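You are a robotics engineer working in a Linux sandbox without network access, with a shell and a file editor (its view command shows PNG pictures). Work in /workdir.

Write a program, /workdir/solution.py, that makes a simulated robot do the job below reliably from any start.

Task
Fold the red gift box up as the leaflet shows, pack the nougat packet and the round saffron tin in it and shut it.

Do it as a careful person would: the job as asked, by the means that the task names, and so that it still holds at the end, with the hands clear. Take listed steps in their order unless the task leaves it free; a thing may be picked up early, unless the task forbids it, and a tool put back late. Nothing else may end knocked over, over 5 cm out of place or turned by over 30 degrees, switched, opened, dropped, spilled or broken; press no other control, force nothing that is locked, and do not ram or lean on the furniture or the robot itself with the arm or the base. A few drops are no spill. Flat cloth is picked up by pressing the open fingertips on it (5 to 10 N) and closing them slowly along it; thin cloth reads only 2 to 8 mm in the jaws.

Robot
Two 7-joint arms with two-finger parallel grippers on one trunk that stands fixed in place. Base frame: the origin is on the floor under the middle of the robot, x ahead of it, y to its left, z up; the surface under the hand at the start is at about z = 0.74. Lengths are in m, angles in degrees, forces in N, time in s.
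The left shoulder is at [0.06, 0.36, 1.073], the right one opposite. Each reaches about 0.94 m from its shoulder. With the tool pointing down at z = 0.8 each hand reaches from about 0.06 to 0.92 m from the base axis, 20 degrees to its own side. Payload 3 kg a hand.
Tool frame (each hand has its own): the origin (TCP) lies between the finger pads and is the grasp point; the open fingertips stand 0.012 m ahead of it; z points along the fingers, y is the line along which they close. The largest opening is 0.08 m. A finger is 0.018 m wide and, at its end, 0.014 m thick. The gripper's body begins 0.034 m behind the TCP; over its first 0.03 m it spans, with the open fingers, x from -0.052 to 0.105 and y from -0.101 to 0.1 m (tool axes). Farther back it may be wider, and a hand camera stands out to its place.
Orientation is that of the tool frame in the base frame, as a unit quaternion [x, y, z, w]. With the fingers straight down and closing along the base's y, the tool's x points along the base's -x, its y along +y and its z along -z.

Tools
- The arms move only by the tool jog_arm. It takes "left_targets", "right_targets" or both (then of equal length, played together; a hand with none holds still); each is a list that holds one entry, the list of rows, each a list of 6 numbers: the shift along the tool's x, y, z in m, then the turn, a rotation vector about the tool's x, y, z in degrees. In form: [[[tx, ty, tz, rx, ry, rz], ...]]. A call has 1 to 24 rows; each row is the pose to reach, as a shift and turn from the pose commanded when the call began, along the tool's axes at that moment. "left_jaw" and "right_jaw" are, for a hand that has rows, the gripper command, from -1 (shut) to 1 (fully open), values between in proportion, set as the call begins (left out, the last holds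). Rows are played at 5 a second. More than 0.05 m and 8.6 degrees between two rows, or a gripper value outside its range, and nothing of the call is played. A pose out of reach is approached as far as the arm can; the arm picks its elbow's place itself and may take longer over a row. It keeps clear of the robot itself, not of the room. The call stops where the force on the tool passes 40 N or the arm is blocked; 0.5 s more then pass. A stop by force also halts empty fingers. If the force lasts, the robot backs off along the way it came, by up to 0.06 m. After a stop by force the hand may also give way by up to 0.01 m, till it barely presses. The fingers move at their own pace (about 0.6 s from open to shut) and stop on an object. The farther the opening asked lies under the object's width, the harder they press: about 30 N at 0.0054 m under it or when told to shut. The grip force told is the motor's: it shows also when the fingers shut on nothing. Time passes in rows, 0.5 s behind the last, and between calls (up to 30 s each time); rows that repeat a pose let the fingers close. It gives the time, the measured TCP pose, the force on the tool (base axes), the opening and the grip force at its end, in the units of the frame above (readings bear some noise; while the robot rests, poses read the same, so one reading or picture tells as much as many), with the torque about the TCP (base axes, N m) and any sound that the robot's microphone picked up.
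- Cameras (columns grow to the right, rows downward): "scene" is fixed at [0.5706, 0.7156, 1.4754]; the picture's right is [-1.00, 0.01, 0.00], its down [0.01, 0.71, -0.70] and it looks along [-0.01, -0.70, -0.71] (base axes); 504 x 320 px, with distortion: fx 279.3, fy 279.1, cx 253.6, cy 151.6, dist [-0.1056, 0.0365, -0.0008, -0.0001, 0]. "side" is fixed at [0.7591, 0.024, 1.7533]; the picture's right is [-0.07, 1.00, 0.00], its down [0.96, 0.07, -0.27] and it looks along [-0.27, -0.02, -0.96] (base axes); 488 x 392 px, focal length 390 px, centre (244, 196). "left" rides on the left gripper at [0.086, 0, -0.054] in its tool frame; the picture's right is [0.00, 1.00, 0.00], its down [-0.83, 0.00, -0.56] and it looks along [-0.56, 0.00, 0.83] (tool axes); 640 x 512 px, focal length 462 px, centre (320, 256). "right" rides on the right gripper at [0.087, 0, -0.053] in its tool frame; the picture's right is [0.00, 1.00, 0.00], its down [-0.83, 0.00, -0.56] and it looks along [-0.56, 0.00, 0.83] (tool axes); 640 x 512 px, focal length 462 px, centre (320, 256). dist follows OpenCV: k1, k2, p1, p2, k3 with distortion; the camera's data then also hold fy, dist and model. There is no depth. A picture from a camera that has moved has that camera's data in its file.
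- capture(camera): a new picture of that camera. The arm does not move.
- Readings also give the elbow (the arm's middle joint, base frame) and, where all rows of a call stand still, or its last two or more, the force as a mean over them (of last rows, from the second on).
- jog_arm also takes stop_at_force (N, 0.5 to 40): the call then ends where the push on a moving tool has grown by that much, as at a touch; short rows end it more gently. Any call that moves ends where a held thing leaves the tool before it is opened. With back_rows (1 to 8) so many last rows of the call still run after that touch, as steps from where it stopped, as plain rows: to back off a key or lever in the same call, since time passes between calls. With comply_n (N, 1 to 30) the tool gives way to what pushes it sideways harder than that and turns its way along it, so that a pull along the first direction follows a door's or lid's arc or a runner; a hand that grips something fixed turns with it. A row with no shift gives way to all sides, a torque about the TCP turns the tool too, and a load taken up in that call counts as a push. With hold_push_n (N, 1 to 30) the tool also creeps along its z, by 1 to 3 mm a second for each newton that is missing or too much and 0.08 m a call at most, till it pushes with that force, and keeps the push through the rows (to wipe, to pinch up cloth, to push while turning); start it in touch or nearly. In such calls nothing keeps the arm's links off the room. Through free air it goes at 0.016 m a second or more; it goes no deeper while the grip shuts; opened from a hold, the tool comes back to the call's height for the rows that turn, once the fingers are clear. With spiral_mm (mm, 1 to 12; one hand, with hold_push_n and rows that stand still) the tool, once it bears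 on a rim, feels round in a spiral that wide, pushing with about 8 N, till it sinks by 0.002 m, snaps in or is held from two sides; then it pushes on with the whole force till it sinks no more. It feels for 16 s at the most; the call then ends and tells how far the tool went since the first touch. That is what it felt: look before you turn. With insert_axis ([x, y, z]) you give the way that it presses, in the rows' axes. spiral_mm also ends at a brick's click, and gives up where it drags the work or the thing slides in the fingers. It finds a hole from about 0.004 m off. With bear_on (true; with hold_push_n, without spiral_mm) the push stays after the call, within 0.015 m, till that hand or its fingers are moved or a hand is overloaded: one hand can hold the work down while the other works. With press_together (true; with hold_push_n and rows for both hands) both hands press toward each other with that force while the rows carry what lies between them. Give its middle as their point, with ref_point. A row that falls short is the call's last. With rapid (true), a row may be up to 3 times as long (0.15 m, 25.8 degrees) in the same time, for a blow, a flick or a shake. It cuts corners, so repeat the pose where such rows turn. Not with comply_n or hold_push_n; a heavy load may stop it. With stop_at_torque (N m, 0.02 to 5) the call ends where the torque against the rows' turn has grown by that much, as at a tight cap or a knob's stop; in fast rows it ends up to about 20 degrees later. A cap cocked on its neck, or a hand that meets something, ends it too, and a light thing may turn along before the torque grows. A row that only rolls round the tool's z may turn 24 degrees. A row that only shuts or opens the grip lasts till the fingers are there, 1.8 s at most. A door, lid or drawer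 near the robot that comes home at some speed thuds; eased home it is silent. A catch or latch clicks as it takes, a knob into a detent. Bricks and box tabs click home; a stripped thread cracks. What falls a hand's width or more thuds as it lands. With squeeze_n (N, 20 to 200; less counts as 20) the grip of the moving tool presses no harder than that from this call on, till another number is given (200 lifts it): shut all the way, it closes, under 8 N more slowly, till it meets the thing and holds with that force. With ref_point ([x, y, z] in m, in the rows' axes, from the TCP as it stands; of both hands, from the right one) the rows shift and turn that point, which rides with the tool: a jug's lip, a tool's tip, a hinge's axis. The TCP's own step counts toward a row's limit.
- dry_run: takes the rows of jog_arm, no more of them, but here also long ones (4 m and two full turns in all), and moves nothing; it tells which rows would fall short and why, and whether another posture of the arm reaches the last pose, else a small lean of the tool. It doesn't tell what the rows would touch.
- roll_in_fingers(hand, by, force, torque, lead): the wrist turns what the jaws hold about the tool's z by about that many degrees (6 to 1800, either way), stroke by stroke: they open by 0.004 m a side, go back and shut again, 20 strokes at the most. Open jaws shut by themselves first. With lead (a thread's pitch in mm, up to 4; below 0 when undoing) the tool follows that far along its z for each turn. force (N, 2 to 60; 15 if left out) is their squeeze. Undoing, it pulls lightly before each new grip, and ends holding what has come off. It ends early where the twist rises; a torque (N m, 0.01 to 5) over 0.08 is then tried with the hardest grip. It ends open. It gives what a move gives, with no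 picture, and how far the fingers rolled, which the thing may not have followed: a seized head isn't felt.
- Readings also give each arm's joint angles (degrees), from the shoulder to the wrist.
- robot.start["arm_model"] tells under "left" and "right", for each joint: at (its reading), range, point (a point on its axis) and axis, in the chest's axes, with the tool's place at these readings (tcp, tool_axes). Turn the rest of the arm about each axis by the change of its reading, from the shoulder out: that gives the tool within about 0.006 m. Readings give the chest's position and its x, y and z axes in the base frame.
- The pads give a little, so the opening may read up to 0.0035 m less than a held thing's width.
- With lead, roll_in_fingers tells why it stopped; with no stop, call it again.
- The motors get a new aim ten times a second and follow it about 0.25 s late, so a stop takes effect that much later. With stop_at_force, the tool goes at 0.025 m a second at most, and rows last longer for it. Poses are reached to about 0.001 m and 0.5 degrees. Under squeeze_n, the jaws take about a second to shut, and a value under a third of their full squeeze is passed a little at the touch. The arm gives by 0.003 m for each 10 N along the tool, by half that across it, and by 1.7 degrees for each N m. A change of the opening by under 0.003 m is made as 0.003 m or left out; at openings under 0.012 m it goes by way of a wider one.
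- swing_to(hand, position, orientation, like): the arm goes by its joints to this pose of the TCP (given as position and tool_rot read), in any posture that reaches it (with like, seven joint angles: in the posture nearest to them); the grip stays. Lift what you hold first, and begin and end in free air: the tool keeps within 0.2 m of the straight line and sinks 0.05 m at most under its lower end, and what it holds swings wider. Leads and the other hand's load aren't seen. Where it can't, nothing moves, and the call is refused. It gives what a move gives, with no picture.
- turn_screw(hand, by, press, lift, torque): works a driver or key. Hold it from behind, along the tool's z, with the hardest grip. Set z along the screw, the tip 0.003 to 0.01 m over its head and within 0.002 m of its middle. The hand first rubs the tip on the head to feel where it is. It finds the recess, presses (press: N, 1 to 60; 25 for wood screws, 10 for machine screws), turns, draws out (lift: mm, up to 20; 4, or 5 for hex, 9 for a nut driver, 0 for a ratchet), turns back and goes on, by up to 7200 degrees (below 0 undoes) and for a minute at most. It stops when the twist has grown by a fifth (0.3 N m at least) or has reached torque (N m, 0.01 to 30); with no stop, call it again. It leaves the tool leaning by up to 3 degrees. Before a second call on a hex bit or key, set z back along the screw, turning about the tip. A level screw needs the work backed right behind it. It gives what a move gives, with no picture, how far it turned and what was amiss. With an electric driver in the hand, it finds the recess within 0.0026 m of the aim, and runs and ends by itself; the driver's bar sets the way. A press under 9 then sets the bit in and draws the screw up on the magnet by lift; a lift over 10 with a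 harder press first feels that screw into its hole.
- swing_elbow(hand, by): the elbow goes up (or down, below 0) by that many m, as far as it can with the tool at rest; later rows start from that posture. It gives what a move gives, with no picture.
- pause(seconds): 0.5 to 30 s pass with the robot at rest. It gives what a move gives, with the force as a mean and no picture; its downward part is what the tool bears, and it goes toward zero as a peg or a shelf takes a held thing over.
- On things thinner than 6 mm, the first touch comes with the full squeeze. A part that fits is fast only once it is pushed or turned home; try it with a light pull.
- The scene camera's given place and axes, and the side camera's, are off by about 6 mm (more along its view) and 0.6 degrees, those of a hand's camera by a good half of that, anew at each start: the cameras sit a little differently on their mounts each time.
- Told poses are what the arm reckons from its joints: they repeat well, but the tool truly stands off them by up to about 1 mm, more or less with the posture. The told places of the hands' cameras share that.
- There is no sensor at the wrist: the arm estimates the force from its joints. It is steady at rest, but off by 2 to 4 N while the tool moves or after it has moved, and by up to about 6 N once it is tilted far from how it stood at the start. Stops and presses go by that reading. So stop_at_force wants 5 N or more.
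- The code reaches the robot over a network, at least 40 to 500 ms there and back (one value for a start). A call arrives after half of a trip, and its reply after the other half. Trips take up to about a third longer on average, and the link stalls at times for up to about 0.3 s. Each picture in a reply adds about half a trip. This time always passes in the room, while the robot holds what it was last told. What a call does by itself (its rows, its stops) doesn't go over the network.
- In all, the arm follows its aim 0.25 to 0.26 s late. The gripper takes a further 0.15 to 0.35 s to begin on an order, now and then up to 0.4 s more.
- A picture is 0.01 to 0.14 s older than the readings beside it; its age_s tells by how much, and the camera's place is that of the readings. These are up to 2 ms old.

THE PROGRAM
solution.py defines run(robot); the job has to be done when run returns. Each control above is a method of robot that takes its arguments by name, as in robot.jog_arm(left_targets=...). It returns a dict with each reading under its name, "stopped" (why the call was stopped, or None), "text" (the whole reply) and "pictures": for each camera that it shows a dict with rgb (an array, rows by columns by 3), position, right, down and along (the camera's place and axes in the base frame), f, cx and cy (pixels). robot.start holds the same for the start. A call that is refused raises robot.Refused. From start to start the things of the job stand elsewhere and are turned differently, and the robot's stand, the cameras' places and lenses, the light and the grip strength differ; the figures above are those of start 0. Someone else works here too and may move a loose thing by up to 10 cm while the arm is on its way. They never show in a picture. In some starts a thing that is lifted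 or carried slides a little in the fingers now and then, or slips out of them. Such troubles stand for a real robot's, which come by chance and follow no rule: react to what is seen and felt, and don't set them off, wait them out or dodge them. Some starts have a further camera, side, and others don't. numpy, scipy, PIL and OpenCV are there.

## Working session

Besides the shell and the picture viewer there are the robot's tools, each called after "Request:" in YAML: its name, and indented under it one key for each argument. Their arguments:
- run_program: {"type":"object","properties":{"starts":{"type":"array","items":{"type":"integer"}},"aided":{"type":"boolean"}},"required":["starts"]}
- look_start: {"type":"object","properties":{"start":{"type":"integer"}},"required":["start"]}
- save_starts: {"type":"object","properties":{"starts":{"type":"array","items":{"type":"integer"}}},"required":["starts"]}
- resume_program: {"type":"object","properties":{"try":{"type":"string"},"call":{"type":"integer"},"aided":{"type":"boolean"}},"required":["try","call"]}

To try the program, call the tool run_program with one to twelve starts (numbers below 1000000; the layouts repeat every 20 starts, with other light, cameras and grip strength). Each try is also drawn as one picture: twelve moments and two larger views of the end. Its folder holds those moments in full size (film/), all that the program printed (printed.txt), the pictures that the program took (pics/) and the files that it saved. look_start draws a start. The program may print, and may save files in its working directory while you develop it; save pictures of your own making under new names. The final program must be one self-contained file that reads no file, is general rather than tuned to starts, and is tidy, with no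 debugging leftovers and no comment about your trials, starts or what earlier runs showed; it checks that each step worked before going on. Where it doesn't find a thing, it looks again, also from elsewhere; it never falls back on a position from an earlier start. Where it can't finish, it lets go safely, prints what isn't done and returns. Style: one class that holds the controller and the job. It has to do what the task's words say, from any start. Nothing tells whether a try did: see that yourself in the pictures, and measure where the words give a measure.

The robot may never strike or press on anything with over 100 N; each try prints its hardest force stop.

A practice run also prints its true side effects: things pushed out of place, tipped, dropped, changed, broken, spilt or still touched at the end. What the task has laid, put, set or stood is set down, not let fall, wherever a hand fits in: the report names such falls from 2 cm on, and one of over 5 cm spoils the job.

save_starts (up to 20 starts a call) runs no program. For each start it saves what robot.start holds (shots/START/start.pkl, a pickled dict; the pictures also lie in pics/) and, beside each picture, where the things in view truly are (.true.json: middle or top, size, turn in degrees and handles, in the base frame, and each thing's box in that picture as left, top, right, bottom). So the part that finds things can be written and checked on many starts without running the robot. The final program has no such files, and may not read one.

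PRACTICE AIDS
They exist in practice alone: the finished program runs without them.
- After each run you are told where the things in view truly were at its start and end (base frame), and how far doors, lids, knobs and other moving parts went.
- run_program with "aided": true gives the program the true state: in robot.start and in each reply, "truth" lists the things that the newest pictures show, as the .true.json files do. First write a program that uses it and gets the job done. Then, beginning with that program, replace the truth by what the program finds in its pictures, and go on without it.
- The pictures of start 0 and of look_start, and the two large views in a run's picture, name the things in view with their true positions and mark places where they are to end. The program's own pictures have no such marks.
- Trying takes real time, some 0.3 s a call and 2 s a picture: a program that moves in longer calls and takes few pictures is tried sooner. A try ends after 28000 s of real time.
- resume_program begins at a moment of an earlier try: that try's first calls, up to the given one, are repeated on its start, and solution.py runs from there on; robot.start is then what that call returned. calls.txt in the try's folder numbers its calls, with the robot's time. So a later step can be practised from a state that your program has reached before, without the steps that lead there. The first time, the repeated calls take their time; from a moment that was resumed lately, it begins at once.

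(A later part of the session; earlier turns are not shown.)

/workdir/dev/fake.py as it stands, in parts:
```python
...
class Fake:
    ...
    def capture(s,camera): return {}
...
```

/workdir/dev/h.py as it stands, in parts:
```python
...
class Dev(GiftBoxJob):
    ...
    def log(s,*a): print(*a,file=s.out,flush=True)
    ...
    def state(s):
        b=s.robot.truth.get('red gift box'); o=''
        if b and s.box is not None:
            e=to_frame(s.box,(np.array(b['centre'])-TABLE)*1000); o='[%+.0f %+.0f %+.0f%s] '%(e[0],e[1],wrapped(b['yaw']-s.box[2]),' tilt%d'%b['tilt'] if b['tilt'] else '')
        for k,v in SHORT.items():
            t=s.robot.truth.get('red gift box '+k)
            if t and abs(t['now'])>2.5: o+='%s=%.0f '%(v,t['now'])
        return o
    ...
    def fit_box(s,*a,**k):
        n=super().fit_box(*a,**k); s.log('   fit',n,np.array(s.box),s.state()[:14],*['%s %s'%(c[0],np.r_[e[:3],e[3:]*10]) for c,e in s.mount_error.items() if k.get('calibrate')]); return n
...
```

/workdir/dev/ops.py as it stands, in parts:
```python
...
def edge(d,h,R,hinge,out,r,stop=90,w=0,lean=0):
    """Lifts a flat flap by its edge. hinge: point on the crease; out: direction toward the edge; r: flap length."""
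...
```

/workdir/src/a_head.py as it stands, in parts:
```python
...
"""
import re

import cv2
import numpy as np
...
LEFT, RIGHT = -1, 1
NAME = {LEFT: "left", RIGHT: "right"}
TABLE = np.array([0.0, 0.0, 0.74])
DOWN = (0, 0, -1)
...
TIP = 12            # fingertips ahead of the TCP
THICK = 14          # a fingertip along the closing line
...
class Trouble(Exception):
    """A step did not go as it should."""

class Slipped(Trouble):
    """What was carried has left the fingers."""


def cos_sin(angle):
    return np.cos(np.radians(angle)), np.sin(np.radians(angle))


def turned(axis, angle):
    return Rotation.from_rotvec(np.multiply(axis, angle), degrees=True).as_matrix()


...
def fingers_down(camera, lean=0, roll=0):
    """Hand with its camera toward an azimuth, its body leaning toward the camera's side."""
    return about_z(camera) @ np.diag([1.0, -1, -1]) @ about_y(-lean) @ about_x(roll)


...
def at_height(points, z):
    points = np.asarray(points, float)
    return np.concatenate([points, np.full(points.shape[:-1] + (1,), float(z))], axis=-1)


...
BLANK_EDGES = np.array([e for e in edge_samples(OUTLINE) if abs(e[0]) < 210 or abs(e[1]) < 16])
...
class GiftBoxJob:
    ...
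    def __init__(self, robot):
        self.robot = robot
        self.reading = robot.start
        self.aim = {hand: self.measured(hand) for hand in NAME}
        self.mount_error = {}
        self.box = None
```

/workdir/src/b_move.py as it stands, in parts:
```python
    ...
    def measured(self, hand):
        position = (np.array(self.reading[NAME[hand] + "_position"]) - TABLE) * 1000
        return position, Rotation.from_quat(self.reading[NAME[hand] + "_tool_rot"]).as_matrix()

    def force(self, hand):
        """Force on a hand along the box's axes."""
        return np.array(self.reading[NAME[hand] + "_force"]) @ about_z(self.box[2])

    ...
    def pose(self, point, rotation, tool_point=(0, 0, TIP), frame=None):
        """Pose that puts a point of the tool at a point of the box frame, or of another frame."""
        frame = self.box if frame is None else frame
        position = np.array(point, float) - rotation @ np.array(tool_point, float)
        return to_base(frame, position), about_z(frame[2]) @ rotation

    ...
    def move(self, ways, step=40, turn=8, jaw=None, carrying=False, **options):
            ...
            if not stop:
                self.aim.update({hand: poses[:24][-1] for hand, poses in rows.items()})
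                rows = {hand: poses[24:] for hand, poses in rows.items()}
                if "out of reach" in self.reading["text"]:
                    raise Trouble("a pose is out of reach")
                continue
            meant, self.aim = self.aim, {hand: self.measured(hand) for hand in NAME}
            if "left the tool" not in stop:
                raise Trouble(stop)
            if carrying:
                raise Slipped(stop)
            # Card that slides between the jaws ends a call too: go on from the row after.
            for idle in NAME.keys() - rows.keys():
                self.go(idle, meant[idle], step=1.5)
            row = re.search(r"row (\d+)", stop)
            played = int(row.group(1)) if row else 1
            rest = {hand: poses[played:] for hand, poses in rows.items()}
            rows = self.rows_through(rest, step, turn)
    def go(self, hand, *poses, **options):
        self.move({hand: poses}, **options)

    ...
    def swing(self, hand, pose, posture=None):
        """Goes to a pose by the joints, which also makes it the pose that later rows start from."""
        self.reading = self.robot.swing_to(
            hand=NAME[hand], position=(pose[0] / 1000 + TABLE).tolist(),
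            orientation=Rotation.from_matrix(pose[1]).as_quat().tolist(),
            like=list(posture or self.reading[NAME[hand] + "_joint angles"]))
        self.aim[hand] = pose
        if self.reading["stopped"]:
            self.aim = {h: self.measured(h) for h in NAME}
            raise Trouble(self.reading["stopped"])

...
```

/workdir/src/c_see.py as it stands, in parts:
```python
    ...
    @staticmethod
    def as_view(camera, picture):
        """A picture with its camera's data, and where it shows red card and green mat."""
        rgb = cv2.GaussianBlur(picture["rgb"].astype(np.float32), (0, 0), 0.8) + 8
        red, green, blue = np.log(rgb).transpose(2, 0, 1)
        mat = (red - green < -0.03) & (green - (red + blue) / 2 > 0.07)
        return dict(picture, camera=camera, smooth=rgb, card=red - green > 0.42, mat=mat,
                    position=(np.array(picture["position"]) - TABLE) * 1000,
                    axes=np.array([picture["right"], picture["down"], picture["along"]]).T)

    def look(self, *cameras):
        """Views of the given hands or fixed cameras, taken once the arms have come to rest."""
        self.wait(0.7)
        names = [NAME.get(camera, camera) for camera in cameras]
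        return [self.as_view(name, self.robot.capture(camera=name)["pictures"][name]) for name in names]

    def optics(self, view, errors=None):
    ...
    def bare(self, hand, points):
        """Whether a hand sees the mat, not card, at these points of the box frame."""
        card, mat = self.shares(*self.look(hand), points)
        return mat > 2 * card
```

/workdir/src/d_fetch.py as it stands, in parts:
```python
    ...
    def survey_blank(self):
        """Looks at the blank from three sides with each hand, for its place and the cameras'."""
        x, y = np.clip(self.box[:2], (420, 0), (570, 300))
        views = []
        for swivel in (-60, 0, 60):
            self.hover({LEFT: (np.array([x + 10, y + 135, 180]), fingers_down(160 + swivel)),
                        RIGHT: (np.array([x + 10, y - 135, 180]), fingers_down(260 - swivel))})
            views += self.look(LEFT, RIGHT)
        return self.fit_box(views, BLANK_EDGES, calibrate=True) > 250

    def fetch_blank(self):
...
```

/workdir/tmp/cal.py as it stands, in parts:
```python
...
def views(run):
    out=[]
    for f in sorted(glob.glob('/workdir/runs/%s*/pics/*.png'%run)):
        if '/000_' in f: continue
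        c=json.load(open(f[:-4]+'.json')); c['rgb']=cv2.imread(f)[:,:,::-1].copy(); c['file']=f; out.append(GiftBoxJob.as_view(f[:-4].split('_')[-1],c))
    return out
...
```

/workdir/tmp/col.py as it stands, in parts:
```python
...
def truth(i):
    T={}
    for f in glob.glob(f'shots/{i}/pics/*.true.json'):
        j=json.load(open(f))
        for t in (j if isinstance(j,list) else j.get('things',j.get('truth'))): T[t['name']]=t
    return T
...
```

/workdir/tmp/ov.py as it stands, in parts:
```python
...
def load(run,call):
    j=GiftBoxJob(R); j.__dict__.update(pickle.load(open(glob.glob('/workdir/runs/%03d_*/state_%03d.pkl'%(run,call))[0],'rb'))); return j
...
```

```bash
cd /workdir; cat src/e_hold.py src/f_walls.py src/g_sides.py
```

```text
    # ---- Holding and sliding the box ----

    def hold_base(self):
        """The left hand presses on the base, out of the front wall's way."""
        rotation = fingers_down(90, 24)

        def over(z):
            return self.touching((0, 44, z), rotation, DOWN)

        self.go(LEFT, self.pose((0, 45, 110), rotation), over(8), jaw=60)
        self.press(LEFT, over, 21)

    def hold_panel(self, hand):
        """A hand presses on the flat side panel of its side."""
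        rotation = mirrored(hand, 0, 22)

        def over(z):
            return self.touching((hand * 178, 0, z), rotation, DOWN)

        self.go(hand, self.pose((hand * 190, -10, 110), rotation), over(8), jaw=76)
        self.press(hand, over, 22)

    def hold_rim(self, hand):
        """A hand presses on the top of its side wall, leaning out of the wing's way."""
        rotation = mirrored(hand, 0, 45)

        def over(z):
            return self.pose((hand * 82, 0, 66 + z), rotation, (-9, 0, TIP))

        self.go(hand, self.pose((hand * 140, 0, 130), rotation), over(10), jaw=76)
        self.press(hand, over, 13)

    def stop_pressing(self, hand):
        self.go(hand, self.shifted(hand, (0, 0, 20)), self.shifted(hand, (hand * 30, 0, 115)))

    def at_front_wall(self, hand, y=-57, z=50, x=45, frame=None):
        return self.pose((hand * x, y, z), mirrored(hand, 0, 22), (0, 0, 0), frame)

    def holds_card(self, hand):
        return 0.9 < self.opening(hand) < 4.5

    def pinch_front(self, hand):
        """A hand takes the front wall between its fingers, which also sets that wall upright."""
        self.go(hand, self.at_front_wall(hand, -70, 130, 170), self.at_front_wall(hand, -66, 100),
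                self.at_front_wall(hand, -64, 50), jaw=40)
        self.go(hand, *[self.at_front_wall(hand)] * 2, jaw=16, step=3)
        self.set_jaw(hand, 8, rows=2)
        self.set_jaw(hand, 0, squeeze_n=30)
        self.go(hand, self.at_front_wall(hand, z=48), step=1)
        if not self.holds_card(hand):
            raise Trouble("the front wall is not between the fingers")

    def release_front(self, hand):
        self.go(hand, *[self.at_front_wall(hand)] * 4, self.at_front_wall(hand, -60, 100),
                self.at_front_wall(hand, -70, 130, 170), jaw=28)

    def slide(self, goal, grip):
        """The left hand, posed by grip in each frame, slides the box; the right keeps beside it."""
        start = np.array(self.box)
        places = [start + share * (goal - start) for share in np.linspace(0, 1, 9)[1:]]
        beside, rotation = to_frame(start, self.aim[RIGHT][0]), about_z(-start[2]) @ self.aim[RIGHT][1]
        self.move({LEFT: [grip(place) for place in places],
                   RIGHT: [self.pose(beside, rotation, (0, 0, 0), place) for place in places]},
                  step=10, turn=4)
        self.box = goal

    def slide_by_front(self, goal):
        self.slide(goal, lambda place: self.at_front_wall(LEFT, frame=place))
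        self.go(LEFT, self.at_front_wall(LEFT, z=48))

    # ---- Front and back wall, ears ----

    def lift_edge(self, hand, rotation, hinge, outward, length, top=90, lean=0):
        """Feels for the free edge of a flat flap and raises it with the back of a finger.

        A first push on the edge bends the crease a little; the second gets well under the edge.
        """
        outward = np.array([*outward, 0.0])
        axis = np.cross((0, 0, 1), outward)
        back = -np.sign(rotation[:, 1] @ outward)

        def finger(distance, z, up=0, tilt=0):
            return self.pose((*hinge, z) + distance * outward, turned(axis, tilt - 1.5) @ rotation,
                             (0, back * (THICK + 0.26 * up), TIP - up))

        def bitten(angle):
            c, s = cos_sin(angle)
            return finger((radius + np.interp(angle, (25, 50), (0, 1))) * c, 1.5 + radius * s, 6,
                          np.interp(angle, (25, 65), (0, lean)))

        self.go(hand, finger(length + 12, 5))
        self.go(hand, finger(length + 12, -1.5), step=1.5)
        low = self.measured(hand)[0][2] - finger(length, 0)[0][2] + 0.2
        self.go(hand, finger(length + 12, low), finger(length + 7, low), step=2)
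        free = self.force(hand) @ outward
        for distance in np.arange(length + 6, length - 7, -1):
            self.go(hand, finger(distance, low))
            push = self.force(hand) @ outward - free
            if push > 3:
                length = distance + push / 3
                break
        radius = length - 2.5
        middle = np.multiply((*hinge, 0), np.abs(outward))
        beneath = np.array([middle + u * outward + v * axis
                            for u in range(30, 49, 6) for v in range(-36, 37, 12)])
        for _ in range(4):
            arc = [cos_sin(angle) for angle in (0, 2, 5, 9, 14, 20, 26) + (32,) * 13]
            self.go(hand, finger(radius + 0.5, low), *[finger(radius * c, low + radius * s) for c, s in arc])
            self.go(hand, finger(length + 6, low + radius / 2 - 2), finger(length + 8, low + 4),
                    finger(length + 7, low + 0.5), step=8)
            self.go(hand, finger(length + 2, low + 0.5),
                    bitten(np.degrees(np.arcsin((low + 5) / radius))), step=2)
            self.go(hand, *[bitten(a) for a in (9, 13, 19, 26, 33, *range(40, top + 1, 10))], step=12)
            if self.bare(hand, beneath):
                return
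            self.go(hand, finger(length + 12, 65), finger(length + 12, 5))
            self.go(hand, finger(length + 7, low), step=1.5)
            radius -= 0.5
        raise Trouble("a flap does not come up from the table")

    def fold_front_wall(self):
        """Raises the front wall and creases it far over, so that it springs back to upright."""
        def pushing(angle, radius=44, swivel=1, rise=0):
            c, s = cos_sin(angle)
            rotation = about_x(np.interp(angle, (70, 130), (10, 15))) @ fingers_down(-90 * swivel)
            return self.touching((27, -57 - radius * c, 1 + radius * s + rise), rotation, (0, 1, 0))

        self.swing(LEFT, self.pose((0, 60, 200), fingers_down(90, 20)), POSTURE[LEFT])
        self.swing(RIGHT, self.pose((27, -140, 200), fingers_down(0)), POSTURE[RIGHT])
        self.hold_base()
        self.go(RIGHT, self.pose((27, -138, 150), fingers_down(0)), jaw=0)
        self.lift_edge(RIGHT, fingers_down(0), (27, -56), (0, -1), 60, top=70, lean=12)
        self.go(RIGHT, *[pushing(72, swivel=share) for share in np.linspace(0, 1, 10)],
                *[pushing(angle) for angle in range(80, 151, 10)])
        self.wait(9)
        self.go(RIGHT, *[pushing(angle) for angle in (130, 110, 90)], pushing(70, 50),
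                pushing(60, 70), pushing(60, 70, rise=50))

    def raise_back_wall(self):
        """Takes the tuck flap and leads the lid over the box, which draws the back wall up."""
        rotation = fingers_down(180)

        def tips(y, z):
            return self.pose((-15, y, z), rotation)

        def leading(wall, lid):
            (c1, s1), (c2, s2) = cos_sin(wall), cos_sin(wall + lid)
            return self.pose((-15, 56 + 62 * c1 + 110 * c2, 1 + 62 * s1 + 110 * s2),
                             about_x(np.clip(wall - 120, 0, 20)) @ rotation, (0, 0, TIP + 26))

        self.go(LEFT, self.pose((0, 50, 60), fingers_down(90, 20)), tips(303, 100), jaw=0)
        self.set_elbow(LEFT)
        self.hold_panel(RIGHT)
        self.refit(BLANK_EDGES[BLANK_EDGES[:, 1] > -55])
        self.lift_edge(LEFT, rotation, (-15, 228), (0, 1), 53)
        self.go(LEFT, tips(275, 40), tips(298, 30), tips(298, 62), step=12)
        self.go(LEFT, tips(262, 62), tips(262, 28), tips(250, 28), tips(238, 30), tips(226, 30),
                jaw=34, step=10)
        self.set_jaw(LEFT, 0, rows=4, squeeze_n=20)
        if not self.holds_card(LEFT):
            raise Trouble("the tuck flap is not between the fingers")
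        self.go(LEFT, *[leading(0, lid) for lid in (5, 15, 25)],
                *[leading(wall, 20) for wall in (*range(10, 131, 10), *[135] * 8, *range(130, 69, -10))],
                step=25)
        self.go(LEFT, *[self.aim[LEFT]] * 3, self.shifted(LEFT, (0, 0, 65)), jaw=40)

    def crease_back_wall(self):
        """Pushes the back wall far over from behind, so that it springs back to upright."""
        def pushing(angle, gap=0, rise=0):
            c, s = cos_sin(angle)
            rotation = fingers_down(90, np.interp(angle, (80, 125), (38, 15)))
            return self.touching((10, 57 + 54 * c + gap, 1 + 54 * s + rise), rotation, (0, -1, 0))

        self.go(LEFT, self.pose((0, 190, 260), fingers_down(135, 10)), pushing(75, 100, 120),
                pushing(75, 60), pushing(75, 15), jaw=30)
        self.go(LEFT, *[pushing(angle) for angle in (*range(80, 141, 10), 151)], step=10)
        self.wait(9)
        self.go(LEFT, *[pushing(angle) for angle in range(140, 79, -10)], pushing(75, 60),
                pushing(75, 100, 120), self.pose((0, 190, 270), fingers_down(135, 10)),
                self.pose((-30, -70, 270), fingers_down(180)))

    def turn_for_ears(self):
        """The left hand slides the box by its front wall to where the ears are within reach."""
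        def tips(y, z, frame=None):
            return self.pose((-30, y, z), fingers_down(180), frame=frame)

        self.set_elbow(LEFT)
        self.go(LEFT, tips(-64, 90), tips(-62, 40), jaw=40)
        self.go(LEFT, tips(-57, 40), step=3)
        self.set_jaw(LEFT, 0, rows=4, squeeze_n=20)
        if not self.holds_card(LEFT):
            raise Trouble("the front wall is not between the fingers")
        self.stop_pressing(RIGHT)
        self.slide(FOR_EARS, lambda place: tips(-57, 40.5, place))
        self.hold_panel(RIGHT)
        self.go(LEFT, *[tips(-57, 40)] * 3, tips(-77, 42), tips(-95, 42), tips(-85, 50),
                tips(-80, 100), jaw=40)

    def fold_front_ear(self, hand):
        def pushing(angle, gap=0, rise=0):
            slant = np.interp(angle, (55, 105), (1, 0))
            z = np.interp(angle, (0, 30, 60), (17, 18, 22)) + rise
            radius, off = np.interp(angle, (90, 135), (39, 41)), 1 + gap
            c, s = cos_sin(angle)
            return self.pose((hand * (83.5 + radius * c + off * s), -60 + radius * s - off * c, z),
                             fingers_down(-90, 9 * slant, -15 * slant * hand),
                             (-HALF_FINGER * np.clip((90 - angle) / 15, -1, 1), hand * THICK, TIP))

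        self.set_elbow(hand)
        self.go(hand, pushing(0, 32, 80), jaw=0)
        self.refit()
        self.go(hand, pushing(0, 32), pushing(0, 14))
        self.go(hand, *[pushing(angle) for angle in range(0, 166, 15)], step=10)
        self.wait(4)
        self.go(hand, *[pushing(angle) for angle in (150, 135, 120, *range(110, 69, -5))],
                pushing(70, 5, 80), step=15)

    def fold_back_ear(self, hand):
        """The inner face of the rear finger hooks the ear from behind, below the lid's wing."""
        def hooking(angle, out=0, gap=0, rise=0):
            c, s = cos_sin(angle)
            radius, off = np.interp(angle, (0, 30, 90, 110), (45, 42, 42, 38)) + out, 1 + gap
            rotation = mirrored(hand, -min(angle, 90), np.interp(angle, (10, 30, 70), (38, 28, 12)))
            return self.pose((hand * (83.5 + radius * c + off * s), 59.5 - radius * s + off * c,
                              np.interp(angle, (10, 30), (32, 28)) + rise), rotation,
                             (-9 * np.clip((angle - 90) / 20, 0, 1), -hand * 25, TIP))

        self.set_elbow(hand)
        self.go(hand, self.pose((hand * 150, -60, 100), fingers_down(-90)), jaw=50)
        self.refit()
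        self.go(hand, self.pose((hand * 190, -50, 95), mirrored(hand, 0, 15)), hooking(0, 45, 26, 40),
                hooking(0, 35, 26), hooking(0, 0, 26), hooking(0, 0, 12))
        self.go(hand, *[hooking(angle) for angle in (*range(0, 151, 15), 160)], step=10)
        self.wait(5)
        self.go(hand, *[hooking(angle) for angle in (140, 120, 110, *range(100, 69, -5))],
                hooking(70, 3, 5, 72), step=12)

    def fold_ears(self, hand):
        """One hand folds both ears of its side while the other presses on its panel."""
        self.fold_front_ear(hand)
        self.fold_back_ear(hand)
        self.stop_pressing(-hand)
        self.set_elbow(hand)
        self.hold_panel(hand)

    def straighten_walls(self):
        """Pushes the front and the back wall upright again, as the ears have levered them out."""
        def tips(y, z, face=1):
            return self.pose((-40, y, z), fingers_down(-90), (-HALF_FINGER * face, 0, TIP))

        self.set_elbow(LEFT)
        self.go(LEFT, self.pose((-150, -70, 110), fingers_down(-90)), jaw=0)
        self.refit()
        self.go(LEFT, tips(-105, 100), tips(-105, 38))
        self.go(LEFT, tips(-91, 38), tips(-59, 38), step=6)
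        self.go(LEFT, tips(-72, 38), step=1.5)
        self.go(LEFT, tips(-90, 100), tips(-70, 260), tips(185, 260, -1), tips(185, 180, -1))
        self.go(LEFT, tips(130, 185, -1), tips(100, 195, -1), tips(30, 195, -1), step=12)
        self.go(LEFT, tips(90, 195, -1), step=5)
        self.go(LEFT, tips(100, 260, -1), self.pose((-230, -20, 260), fingers_down(-90)),
                self.pose((-230, -20, 130), fingers_down(-90)))

    # ---- Side walls ----

    def fold_side_wall(self, hand):
        """Raises a side panel, rolls its inner half over the ears and clicks its tabs home."""
        rotation = fingers_down(-90)

        def finger(x, z, jaw=0, y=-3):
            return self.pose((hand * x, y, z), rotation, (0, hand * (THICK + jaw / 2), TIP))

        def curling(outer, inner, jaw):
            x, z = ((86, 1) + 61.5 * np.array(cos_sin(outer)) + 5 * np.array(cos_sin(outer + inner / 2))
                    + 45 * np.array(cos_sin(outer + inner)) + cos_sin(outer + inner - 90))
            return finger(x, z, jaw)

        def astride(x, z):
            return self.pose((hand * x, -3, z), rotation)

        self.go(hand, finger(220, 130, y=-20), jaw=0)
        self.refit(PANEL_EDGES[PANEL_EDGES[:, 0] * hand > 0])
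        self.go(hand, finger(220, 60, y=-20))
        if hand == LEFT:
            self.set_elbow(hand)
        self.lift_edge(hand, rotation, (hand * 150, -20), (hand, 0), 62, top=80)
        for jaw, angles in ((0, ((5, 78), (20, 70), (30, 66), (40, 62))), (14, ((50, 60),)),
                            (28, ((62, 58),)), (42, ((75, 60),)), (52, ((88, 68), (90, 80), (90, 90)))):
            self.go(hand, *[curling(outer, inner, jaw) for outer, inner in angles], jaw=jaw, step=12)
        for angle in (10, 35, 55, 70, 82):
            c, s = cos_sin(angle)
            jaw = 7.5 + 44 * c
            self.go(hand, *[astride(88 - jaw / 2, max(65 - 46 * s, 21))] * 2, jaw=jaw, step=8,
                    squeeze_n=20)
        self.go(hand, *[astride(84, 21)] * 8, jaw=5)
        heard = self.reading["text"]
        for newtons in (15, 30, 30, 30):
            if "click" not in heard:
                self.set_jaw(hand, None, rows=8, hold_push_n=newtons, bear_on=True)
                heard += self.reading["text"]
        self.go(hand, *[astride(84, 21)] * 4, astride(84, 125), jaw=24)
        self.swing(hand, self.pose((hand * 170, -40, 140), rotation))
        if "click" not in heard:
            raise Trouble("the tabs of a side wall do not click in")

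    def fold_left_wall(self):
        self.stop_pressing(RIGHT)
        self.refit()
        self.pinch_front(RIGHT)
        self.fold_side_wall(LEFT)

    def fold_right_wall(self):
        self.pinch_front(LEFT)
        self.release_front(RIGHT)
        self.slide_by_front(FOR_RIGHT_WALL)
        self.set_elbow(LEFT)
        self.fold_side_wall(RIGHT)
        self.slide_by_front(FOR_PACKING)
        self.release_front(LEFT)
```

```bash
cd /workdir; cat dev/h.py; cat dev/build.py; cat dev/lg.sh; sed -n 150,270p dev/ops.py
```

```text
"""Practice harness: logs the job against the truth, saves states for resuming."""
import sys,pickle,glob,os,time,traceback
sys.path.insert(0,'/workdir')
import numpy as np
import job
from job import *
np.set_printoptions(precision=1,suppress=True,linewidth=220)
SHORT={'front wall':'F','back wall':'B','lid':'lid','tuck flap':'tuck','left front ear':'LFe','right front ear':'RFe','left back ear':'LBe','right back ear':'RBe','left outer wall':'Lo','left wall top':'Lt','left inner wall':'Li','right outer wall':'Ro','right wall top':'Rt','right inner wall':'Ri','left lid wing':'Lw','right lid wing':'Rw'}
class Spy:
    def __init__(s,r): s.r=r; s.start=r.start; s.n=0; s.truth={}; s.now={}; s.Refused=r.Refused; s.see(r.start); s.worst=[999,0,0]
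    def see(s,r):
        if 'truth' in r: s.now={t['name']:t for t in r['truth']}; s.truth.update(s.now)
    def __getattr__(s,k):
        f=getattr(s.r,k)
        def g(**a):
            r=f(**a); s.n+=1; s.see(r); s.after(k,a,r); return r
        return g
class Dev(GiftBoxJob):
    verbose=True
    def __init__(s,robot,resume=None,at=None,box=None):
        spy=Spy(robot); spy.after=s.after; s.said=None; s.out=open('log.txt','w')
        if resume:
            st=pickle.load(open(glob.glob('/workdir/runs/%03d_*/state_%03d.pkl'%resume)[0],'rb')); s.__dict__.update(st); s.robot=spy; spy.n=at or resume[1]
            if at: s.reading=robot.start; s.aim={h:s.measured(h) for h in NAME}; s.box=box or s.box
        else: super().__init__(spy)
    def log(s,*a): print(*a,file=s.out,flush=True)
    def say(s,*a): s.log(*a); print(*a)
    def state(s):
        b=s.robot.truth.get('red gift box'); o=''
        if b and s.box is not None:
            e=to_frame(s.box,(np.array(b['centre'])-TABLE)*1000); o='[%+.0f %+.0f %+.0f%s] '%(e[0],e[1],wrapped(b['yaw']-s.box[2]),' tilt%d'%b['tilt'] if b['tilt'] else '')
        for k,v in SHORT.items():
            t=s.robot.truth.get('red gift box '+k)
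            if t and abs(t['now'])>2.5: o+='%s=%.0f '%(v,t['now'])
        return o
    def after(s,k,a,r):
        f=sys._getframe(2); names=[]
        while f and len(names)<3:
            if f.f_code.co_filename.endswith('job.py') and f.f_code.co_name not in('move','go','set_jaw','look','wait','<listcomp>'): names.append('%s:%d'%(f.f_code.co_name,f.f_lineno))
            f=f.f_back
        o='#%d %s %s'%(s.robot.n,k[:5],names[0] if names else '')
        if k=='capture': o+=' '+a['camera']
        else:
            s.reading=r
            for h in NAME:
                if NAME[h]+'_targets' in a or a.get('hand')==NAME[h]:
                    q=r[NAME[h]+'_joint angles']; F=s.force(h) if s.box is not None else np.zeros(3)
                    o+=' | %s p%s F%s w%.0f q4 %.0f q6 %.0f q7 %.0f'%(NAME[h][0],to_frame(s.box or (0,0,0),s.measured(h)[0]).round().astype(int),F.round().astype(int),s.opening(h),q[3],q[5],q[6])
            for l in r['text'].split('\n'):
                if not l.startswith(('t:','left_','right_','chest','left joints','right joints','stops so far')): o+='\n   >> '+l[:250]
            if r['stopped'] and 'left the tool' not in r['stopped']: print('STOP',s.robot.n,names,r['stopped'][:90])
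        st=s.state()
        if st!=s.said: o+='\n      '+st
        s.said=st; s.log(o)
    def mark(s,tag):
        pickle.dump({k:v for k,v in s.__dict__.items() if k not in('robot','out')},open('state_%03d.pkl'%s.robot.n,'wb'))
        s.say('== %d t%.0f %s %s'%(s.robot.n,s.reading['t'],tag,s.state()))
    def fit_box(s,*a,**k):
        n=super().fit_box(*a,**k); s.log('   fit',n,np.array(s.box),s.state()[:14],*['%s %s'%(c[0],np.r_[e[:3],e[3:]*10]) for c,e in s.mount_error.items() if k.get('calibrate')]); return n
    fine=()
    def move(s,ways,**k):
        f=sys._getframe(1)
        while f.f_code.co_name in('go','set_jaw'): f=f.f_back
        if f.f_code.co_name not in s.fine: return super().move(ways,**k)
        for ps in zip(*ways.values()): super().move({h:[p] for h,p in zip(ways,ps)},**k)
    def steps(s,*steps):
        for st in steps:
            name,*args=st if isinstance(st,tuple) else (st,)
            try: getattr(s,name)(*args)
            except Trouble as e: s.say('TROUBLE',name,e); return False
            s.mark(name+''.join(' %s'%(a,) for a in args))
        return True
import glob
open('/workdir/job.py','w').write(''.join(open(f).read() for f in sorted(glob.glob('/workdir/src/*.py'))))
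#!/bin/bash
# lg.sh RUN FROM TO [grep -v pattern]
sed -E 's/jog_a //; s/ q4 [-0-9]+ q6 [-0-9]+ q7 [-0-9]+//g' /workdir/runs/$(printf %03d $1)_*/log.txt | paste -sd' ' | sed 's/  */ /g; s/ #/\n#/g; s/ == [^#]*//g' | awk -v a=$2 -v b=$3 '{n=substr($1,2)+0} n>=a&&n<=b' | grep -v -E "${4:-zzzz}" | sed -E 's/ \| / /g; s/\[ /[/g' | cut -c1-${W:-170}
    for t in np.linspace(0,1,7)[1:]:
        d.org=o0+(o1-o0)*t; d.Rb=rot('z',yaw+(to[2]-yaw)*t); P.append(d.world(grip_pose(s,z=50))); Q.append(d.world(pr))
    d.move(**{h:P+[d.world(grip_pose(s,z=48))],o:Q},world=True,step=10,turn=4,tag='slid')
def curl(d,s,y=-3):
    h=HAND[s]; R=tool(-90)
    C=lambda X,z,w: at((s*X,y,z),R,(0,s*(14+w/2),12))
    d.move(**{h:[C(*chain(f,t,45),0) for f,t in((5,78),(20,70),(30,66),(40,62))]},step=12,tag='curl 40')
    for w,way in((14,((50,60),)),(28,((62,58),)),(42,((75,60),)),(52,((88,68),(90,80),(90,90)))):
        d.move(**{h:[C(*chain(f,t,45),w) for f,t in way],h+'_jaw':w/40-1},step=12,tag='curl %d %d'%way[-1])
def tuckwall(d,s,y=-3,first=(10,35,55,70,82)):
    h=HAND[s]; R=tool(-90)
    for a in first:
        X=81-44*cs(a)[0]; z=max(65-46*cs(a)[1],21); w=88.5-X
        d.move(**{h:[at((s*(88-w/2),y,z),R)]*2,h+'_jaw':w/40-1},step=8,squeeze_n=20,tag='a%d'%a)
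    P=at((s*84,y,21),R)
    d.move(**{h:[P]*8,h+'_jaw':5/40-1},tag='w')
    for f in(15,30,30,30):
        d.move(**{h:[d.here(h)]*8},hold_push_n=f,bear_on=True,tag='f%d'%f)
        if 'click' in d.last['text']: break
    d.move(**{h:[P]*4+[at((s*84,y,125),R)],h+'_jaw':-.4},tag='up')
    swing(d,h,at((s*170,-40,140),R),d.last[h+'_joint angles'])
def sidelift(d,s,y=-20):
    h=HAND[s]; w=0; R=tool(-90)
    C=lambda X,z: at((s*X,y,z),R,(0,s*(14+w/2),12))
    d.move(**{h:[C(220,130),C(220,60)],h+'_jaw':w/40-1},quiet=True)
    if s<0: elbow(d,h,1.21)
    edge(d,h,R,(s*150,y),(s,0,0),60.5,80,w)

def pack(d,name,x,y,roll,ztip,width,grip=9,off=0):
    lean=5
    def W(dz):
        t=d.truth[name]; c=np.array(t['centre']); a=t['yaw'] if 'noug' in name else 180
        a=(a-90)%180+90; R=tool(a,lean); c[:2]+=np.array(cs(a))*off/1000; c[2]=.749+grip/1000+dz
        return c-R[:,2]*.012,R
    for i in range(3):
        c=d.truth[name]['centre']
        d.move(right=[W(.09)],right_jaw=1,world=True,tag='hover'); d.snap('right')
        if c==d.truth[name]['centre']: break
    d.move(right=[W(.03),W(0)],world=True,tag='at item')
    d.move(right=[W(0)]*6,right_jaw=-1,squeeze_n=20,world=True,tag='grip')
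    d.move(right=[W(.03),W(.1)],world=True,step=25,tag='lifted')
    Rb=rot('y',roll)@tool(-90,lean); y-=off
    d.move(right=[at((250,-30,110),Rb),at((x,y-10,105),Rb),at((x,y,85),Rb),at((x,y,ztip+10),Rb)],step=25,tag='over')
    d.move(right=[at((x,y,ztip),Rb)],step=3,tag='down')
    d.move(right=[at((x,y,ztip),Rb)]*4,right_jaw=(width+5)/40-1,tag='open')
    d.move(right=[at((x,y,75),Rb),at((x,y-20,110),Rb)],step=20,tag='up'); d.snap('right')
    t=d.truth[name]; print(d.Rb.T@(t['centre']-d.org)*1000,t['yaw'],t.get('tilt'))
    d.move(right=[at((250,-30,110),Rb)],quiet=True)

def wing(d,s,gap=12,hold=5):
    h=HAND[s]; R=side(s,0,55); w=48; z=121
    def P(a,L,off=0,w=w,z=z):
        c,n=cs(a); k=np.interp(a,(70,110),(14,0))
        return at((s*(78+L*c+(1+off)*n),55-L*n+(1+off)*c,z),R,(-9,s*(w/2+k),12))
    d.move(**{h:[at((s*230,20,150),R),at((s*220,105,130),R),P(0,75,14),P(0,36,14)],h+'_jaw':w/40-1},tag='behind wing')
    d.move(**{h:[P(a,L) for a,L in((0,36),(15,37),(30,38),(45,40),(60,42),(75,42),(90,40),(105,38),(120,36),(135,34))]},step=10,tag='swept')
    Q=lambda w: at((s*54,56.5-w/2,z),R,(-9,0,12))
    for w in(32,22,gap): d.move(**{h:[Q(w)]*2,h+'_jaw':w/40-1},squeeze_n=20,tag='w%d'%w)
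    d.wait(hold)
    d.move(**{h:[Q(gap),at((s*54,50,z),R,(-9,0,12)),at((s*60,46,z),R,(-9,0,12)),at((s*100,46,z+10),R,(-9,0,12))],h+'_jaw':0},step=8,tag='off')
    d.move(**{h:[at((s*170,20,170),R)]},quiet=True)
def ledge(d,s):
    h=HAND[s]; R=side(s,0,45); P=lambda z: at((s*82,0,68.5+z),R,(-9,0,12))
    d.move(**{h:[at((s*140,0,130),R),P(8)],h+'_jaw':.9},quiet=True)
    d.move(**{h:[P(-7)]},step=1.5,tag='ledge')
def lidpoint(th,tau,rho,x=10):
    return np.array([x,56.5-110*cs(th)[1]-rho*cs(th+tau)[1],63+110*cs(th)[0]+rho*cs(th+tau)[0]])
def tuckfold(d):
    h='right'; Rx=lambda b: rot('x',b)@tool(0)
    G=lambda th,tau,rho=35: at(lidpoint(th,tau,rho),Rx(th+tau),(0,0,0))
    d.move(right=[at((170,20,270),side(1,0,25)),G(0,0,85),G(0,0)],right_jaw=.5,tag='at tuck')
    d.move(right=[G(0,0)]*2,right_jaw=-.5,quiet=True)
    d.move(right=[G(0,0)]*3,right_jaw=-1,squeeze_n=20,tag='tuck gripped')
    d.move(right=[G(-t/4,t) for t in(10,20,30,40,50,50,50,50,50,50,50,50,50,50)],tag='bent')
    C=lambda th,tau,off=(0,0,0): at(lidpoint(th,tau,54)+off,Rx(max(0,th+tau-90)),(0,40,-34))
    d.move(right=[G(-12.5,50)]*3+[C(-3,25,(0,-22,15))],right_jaw=1,tag='open')
    for way in(((-5,35),(-8,50)),((-14,70),(-18,90)),((-20,108),(-20,125))):
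        d.move(right=[C(*a) for a in way],step=10,tag='palm')
    d.wait(5)
    d.move(right=[C(-15,105),C(-8,80),C(-8,80,(0,0,65))],step=15,tag='palm off')
def close(d):
    R=tool(0)
    def C(th,tau,w,up=0):
        tl=max(np.tan(np.radians(th)),0); depth=(w-2)/(tl-np.tan(np.radians(th+tau)))
        return at(lidpoint(th,tau,0)+(0,1+depth*tl,up-depth),R,(0,-w/2,12))
    S=lambda z: at((10,98,z),R,(0,-28,12))
    d.move(right=[S(225)]*4,right_jaw=56/40-1,step=10,tag='above')
    d.move(right=[S(190),S(157)],step=8,tag='straddled')
    d.move(right=[S(157)]+[C(a,t,40) for a,t in((-8,122),(0,118),(10,116))],right_jaw=0,step=6,tag='c10')
    d.move(right=[C(20,116,40),C(30,116,40)],step=8,tag='c30')
    d.move(right=[C(34,116,46),C(41,116,46),C(48,116,46)],right_jaw=46/40-1,step=8,tag='c48')
    d.move(right=[C(52,116,56),C(58,116,56),C(63,114,56),C(68,111,56)],right_jaw=56/40-1,step=8,tag='c68')
    d.snap('right','left')
    T=lambda th: at((10,56.5-110*cs(th)[1]-3+56,63+1+(110*cs(th)[1]+3-56)/np.tan(np.radians(th))),R,(0,-28,12))
    d.move(right=[T(a) for a in(72,76,80)],step=4,tag='in')
    d.move(right=[T(a) for a in(84,87,89)],step=2,tag='down')
    p,_=d.here('right')
    d.move(right=[(p+(0,0,60),R)],step=8,tag='up'); d.wait(2); d.snap('right')
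def seat(d):
    R=tool(-90); T=lambda z: at((5,-44,z),R,(0,0,12))
    d.move(right=[T(110),T(76)],right_jaw=.2,tag='over lid')
    for z in(66,64,62,60,57,54):
        d.move(right=[T(z)]*2,step=2,tag='z%d'%z)
        if force(d,'right')[2]>12: break
    d.wait(4)
    d.move(right=[T(75),T(130)],step=20,tag='up')
```

View /workdir/start0/pics/000_right.png

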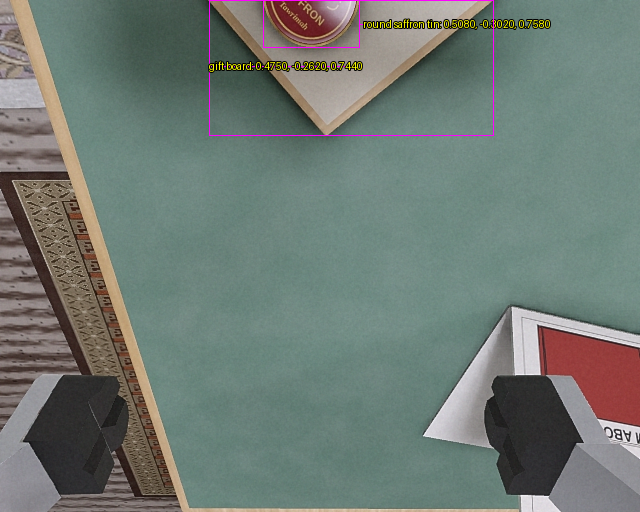

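```bash
cd /workdir; ls shots | tr '\n' ' '; ls tmp/*.py | tr '\n' ' '; python - <<'E'
import json,glob
for s in sorted(glob.glob('shots/*'),key=lambda s:int(s.split('/')[1])):
    T={}
    for f in glob.glob(s+'/pics/*.true.json'):
        d=json.load(open(f)); d=d if isinstance(d,list) else d.get('things',d)
        for t in d: T[t['name']]=t
    if s.endswith('/0'): print([ (k,v.get('size')) for k,v in T.items() if 'red gift box ' not in k])
    print(s[6:], ' | '.join('%s %d %d %d y%d'%(k.split()[-1][:5],*[1000*c for c in v.get('centre',v.get('top'))],v['yaw']) for k,v in sorted(T.items()) if 'red gift box' not in k and 'yaw' in v))
E
```

```text
0 1 10 11 12 13 14 15 16 17 18 19 2 3 4 5 6 7 8 9 tmp/c2.py tmp/c3.py tmp/c4.py tmp/c5.py tmp/cal.py tmp/chain.py tmp/col.py tmp/dry.py tmp/dry2.py tmp/k1.py tmp/map.py tmp/outl.py tmp/ov.py tmp/q1.py tmp/t1.py tmp/t2.py tmp/tab.py [('red gift box', [0.171, 0.112, 0.002]), ('nougat packet', [0.085, 0.05, 0.02]), ('round saffron tin', [0.051, 0.051, 0.018]), ('gift board', [0.14, 0.2, 0.009])]
0 board 475 -262 744 y40 | packe 446 -228 759 y36 | tin 508 -302 758 y48
1 board 646 -65 744 y35 | packe 620 -28 759 y31 | tin 676 -107 758 y43
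2 board 479 -49 744 y-90 | packe 524 -49 759 y-94 | tin 427 -49 758 y-82
3 board 436 -106 746 y-47 | packe 469 -75 760 y-51 | tin 398 -141 759 y-39
4 board 611 -343 744 y-165 | packe 623 -387 759 y-169 | tin 598 -293 758 y-157
5 board 544 -309 744 y127 | leafl 881 85 873 y-101 | packe 509 -336 759 y123 | tin 586 -277 758 y135
6 board 464 -300 744 y-146 | leafl 913 98 873 y-77 | packe 489 -337 759 y-150 | tin 435 -257 758 y-138
7 board 618 -102 744 y-116 | packe 658 -121 759 y-120 | tin 571 -79 758 y-108
8 board 505 -103 744 y66 | packe 464 -85 759 y62 | tin 552 -125 758 y74
9 board 435 -145 744 y-110 | packe 478 -160 759 y-114 | tin 386 -127 758 y-102
10 board 585 -196 744 y-150 | packe 608 -235 759 y-154 | tin 558 -151 758 y-142
11 board 390 -240 744 y19 | leafl 886 37 873 y-77 | packe 375 -197 759 y15 | tin 407 -289 758 y27
12 board 522 -174 744 y68 | packe 480 -157 759 y64 | tin 570 -194 758 y76
13 board 532 -152 744 y122 | packe 494 -176 759 y118 | tin 576 -125 758 y130
14 board 507 -211 744 y-55 | packe 544 -185 759 y-59 | tin 464 -241 758 y-47
15 board 388 -140 744 y-28 | packe 409 -100 759 y-32 | tin 364 -186 758 y-20
16 board 557 -242 744 y18 | packe 543 -199 759 y14 | tin 572 -292 758 y26
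17 packe 452 -44 759 y30 | tin 506 -124 758 y42
18 board 497 -242 744 y-151 | packe 519 -282 759 y-155 | tin 471 -197 758 y-143
19 board 475 -109 744 y56 | packe 438 -84 759 y52 | tin 518 -139 758 y64
```

```bash
cd /workdir; python - <<'E'
import re
def sub(f,a,b):
    s=open(f).read(); assert s.count(a)==1,(f,a,s.count(a)); open(f,'w').write(s.replace(a,b))
sub('src/a_head.py','''        self.aim = {hand: self.measured(hand) for hand in NAME}
        self.mount_error = {}
''','''        self.origin = {hand: np.array([0.0, 0.0, TABLE]) for hand in NAME}
        self.aim = {hand: self.measured(hand) for hand in NAME}
        self.mount_error = {}
''')
sub('src/a_head.py','TABLE = np.array([0.0, 0.0, 0.74])','TABLE = 740')
sub('src/b_move.py','''(np.array(self.reading[NAME[hand] + "_position"]) - TABLE) * 1000''','''np.array(self.reading[NAME[hand] + "_position"]) * 1000 - self.origin[hand]''')
sub('src/b_move.py','(pose[0] / 1000 + TABLE).tolist()','((pose[0] + self.origin[hand]) / 1000).tolist()')
sub('src/c_see.py','''    def as_view(camera, picture):''','''    def as_view(camera, picture, origin=(0, 0, TABLE)):''')
sub('src/c_see.py','''(np.array(picture["position"]) - TABLE) * 1000''','''np.array(picture["position"]) * 1000 - origin''')
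sub('src/c_see.py','''        names = [NAME.get(camera, camera) for camera in cameras]
        return [self.as_view(name, self.robot.capture(camera=name)["pictures"][name]) for name in names]
''','''        views = []
        for camera in cameras:
            name = NAME.get(camera, camera)
            picture = self.robot.capture(camera=name)["pictures"][name]
            views.append(self.as_view(name, picture, self.origin.get(camera, (0, 0, TABLE))))
        return views
''')
sub('src/d_fetch.py','''        """Looks at the blank from three sides with each hand, for its place and the cameras'."""''','''        """Looks at the blank from three sides with each hand, for its place and the cameras'.

        Where the two arms see it at different places, each gets an origin that makes them agree.
        """''')
sub('src/d_fetch.py','''            views += self.look(LEFT, RIGHT)
        return self.fit_box(views, BLANK_EDGES, calibrate=True) > 250
''','''            views.append(self.look(LEFT, RIGHT))
        places = []
        for own in zip(*views):
            if self.fit_box(own, BLANK_EDGES, reaches=(14, 10, 7, 4), calibrate=True) < 120:
                return False
            places.append(self.box)
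        self.box = tuple(np.mean(places, axis=0))
        for hand, place in zip(NAME, places):
            gap = at_height(np.subtract(place, self.box)[:2], 0)
            self.origin[hand] = self.origin[hand] + gap
            self.aim[hand] = self.aim[hand][0] - gap, self.aim[hand][1]
        return True
''')
s=open('src/f_walls.py').read()
a=s.index('    def lift_edge'); b=s.index('    def fold_front_wall')
s=s[:a]+'''    def feel_edge(self, hand, finger, outward, expected):
        """Slides a fingertip over the mat to a flap's edge; returns its distance and the mat's z."""
        self.go(hand, finger(expected + 12, 5))
        self.go(hand, finger(expected + 12, -1.5), step=1.5)
        low = self.measured(hand)[0][2] - finger(expected, 0)[0][2] + 0.2
        self.go(hand, finger(expected + 12, low), finger(expected + 7, low), step=2)
        free = self.force(hand) @ outward
        for distance in np.arange(expected + 6, expected - 8, -1):
            self.go(hand, finger(distance, low))
            push = self.force(hand) @ outward - free
            if push > 3:
                return distance + push / 3, low
        return expected, low

    def lift_edge(self, hand, rotation, hinge, outward, length, top=90, lean=0):
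        """Raises a flat flap by its free edge, with the back of a finger.

        A first push on the edge bends the crease a little; the second gets well under the edge.
        """
        hinge, outward = at_height(hinge, 0), at_height(outward, 0)
        axis = np.cross((0, 0, 1), outward)
        back = -np.sign(rotation[:, 1] @ outward)

        def finger(distance, z, up=0, tilt=0):
            return self.pose(hinge + distance * outward + (0, 0, z), turned(axis, tilt - 1.5) @ rotation,
                             (0, back * (THICK + 0.26 * up), TIP - up))

        def bitten(angle):
            c, s = cos_sin(angle)
            return finger((radius + np.interp(angle, (25, 50), (0, 1.5))) * c, 1.5 + radius * s, 6,
                          np.interp(angle, (25, 65), (0, lean)))

        felt, low = self.feel_edge(hand, finger, outward, length)
        hinge += (felt - length) * outward
        beneath = np.array([hinge * np.abs(outward) + u * outward + v * axis
                            for u in range(30, 49, 6) for v in range(-36, 37, 12)])
        for radius in length - np.array([2.5, 3, 2, 3.5]):
            arc = [cos_sin(angle) for angle in (0, 2, 5, 9, 14, 20, 26) + (32,) * 13]
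            with suppress(Stopped):
                self.go(hand, finger(radius + 0.5, low),
                        *[finger(radius * c, low + radius * s) for c, s in arc])
                self.go(hand, finger(length + 6, low + radius / 2 - 2), finger(length + 8, low + 4),
                        finger(length + 7, low + 0.5), step=8)
                self.go(hand, finger(length + 2, low + 0.5),
                        bitten(np.degrees(np.arcsin((low + 5) / radius))), step=2)
                self.go(hand, *[bitten(a) for a in (9, 13, 19, 26, 33, *range(40, top + 1, 10))], step=12)
                if self.bare(hand, beneath):
                    return
            self.go(hand, finger(length + 12, 65), finger(length + 12, 5))
            self.go(hand, finger(length + 7, low), step=1.5)
        raise Trouble("a flap does not come up from the table")

'''+s[b:]
open('src/f_walls.py','w').write(s)
sub('src/a_head.py','import re\n','import re\nfrom contextlib import suppress\n')
sub('src/a_head.py','''class Slipped(Trouble):''','''class Stopped(Trouble):
    """A hand has met something that stopped it."""


class Slipped(Trouble):''')
sub('src/b_move.py','''                raise Trouble(stop)
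''','''                raise Stopped(stop)
''')
sub('src/b_move.py','raise Trouble(self.reading["stopped"])','raise Stopped(self.reading["stopped"])')
sub('dev/h.py',"(np.array(b['centre'])-TABLE)*1000","np.array(b['centre'])*1000-(0,0,TABLE)")
sub('dev/h.py',"    fine=()\n","""    def feel_edge(s,hand,finger,outward,expected):
        r=super().feel_edge(hand,finger,outward,expected); s.log('   felt %+.1f low %.1f'%(r[0]-expected,r[1]),s.state()[:14]); return r
    fine=()
""")
E
python dev/build.py; cat > solution.py <<'E'
import sys; sys.path.insert(0,"/workdir")
from dev.h import *
import pickle
def run(robot):
    d=Dev(robot); out=[]
    def snap(tag):
        v,=d.look(RIGHT); out.append((tag,{k:v[k] for k in('rgb','position','axes','f','cx','cy','camera')},{k:t for k,t in d.robot.truth.items() if 'box' not in k}))
    for x,y in((430,-190),(560,-190)):
        d.go(RIGHT,(np.array([x,y,330.]),fingers_down(180,-20))); snap('survey')
    for name in('nougat packet','round saffron tin'):
        t=d.robot.truth[name]; a=(t['yaw']-90)%180+90 if 'noug' in name else 180
        for z in(110,55):
            c=np.array(t['centre'])*1000; d.go(RIGHT,d.pose((0,0,z),fingers_down(0,5),frame=(c[0],c[1],a))); snap(name[:3]+str(z))
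        d.go(RIGHT,d.pose((0,0,110),fingers_down(0,5),frame=(c[0],c[1],a)))
    pickle.dump(out,open('items.pkl','wb'))
E
```

```text
(no output)
```

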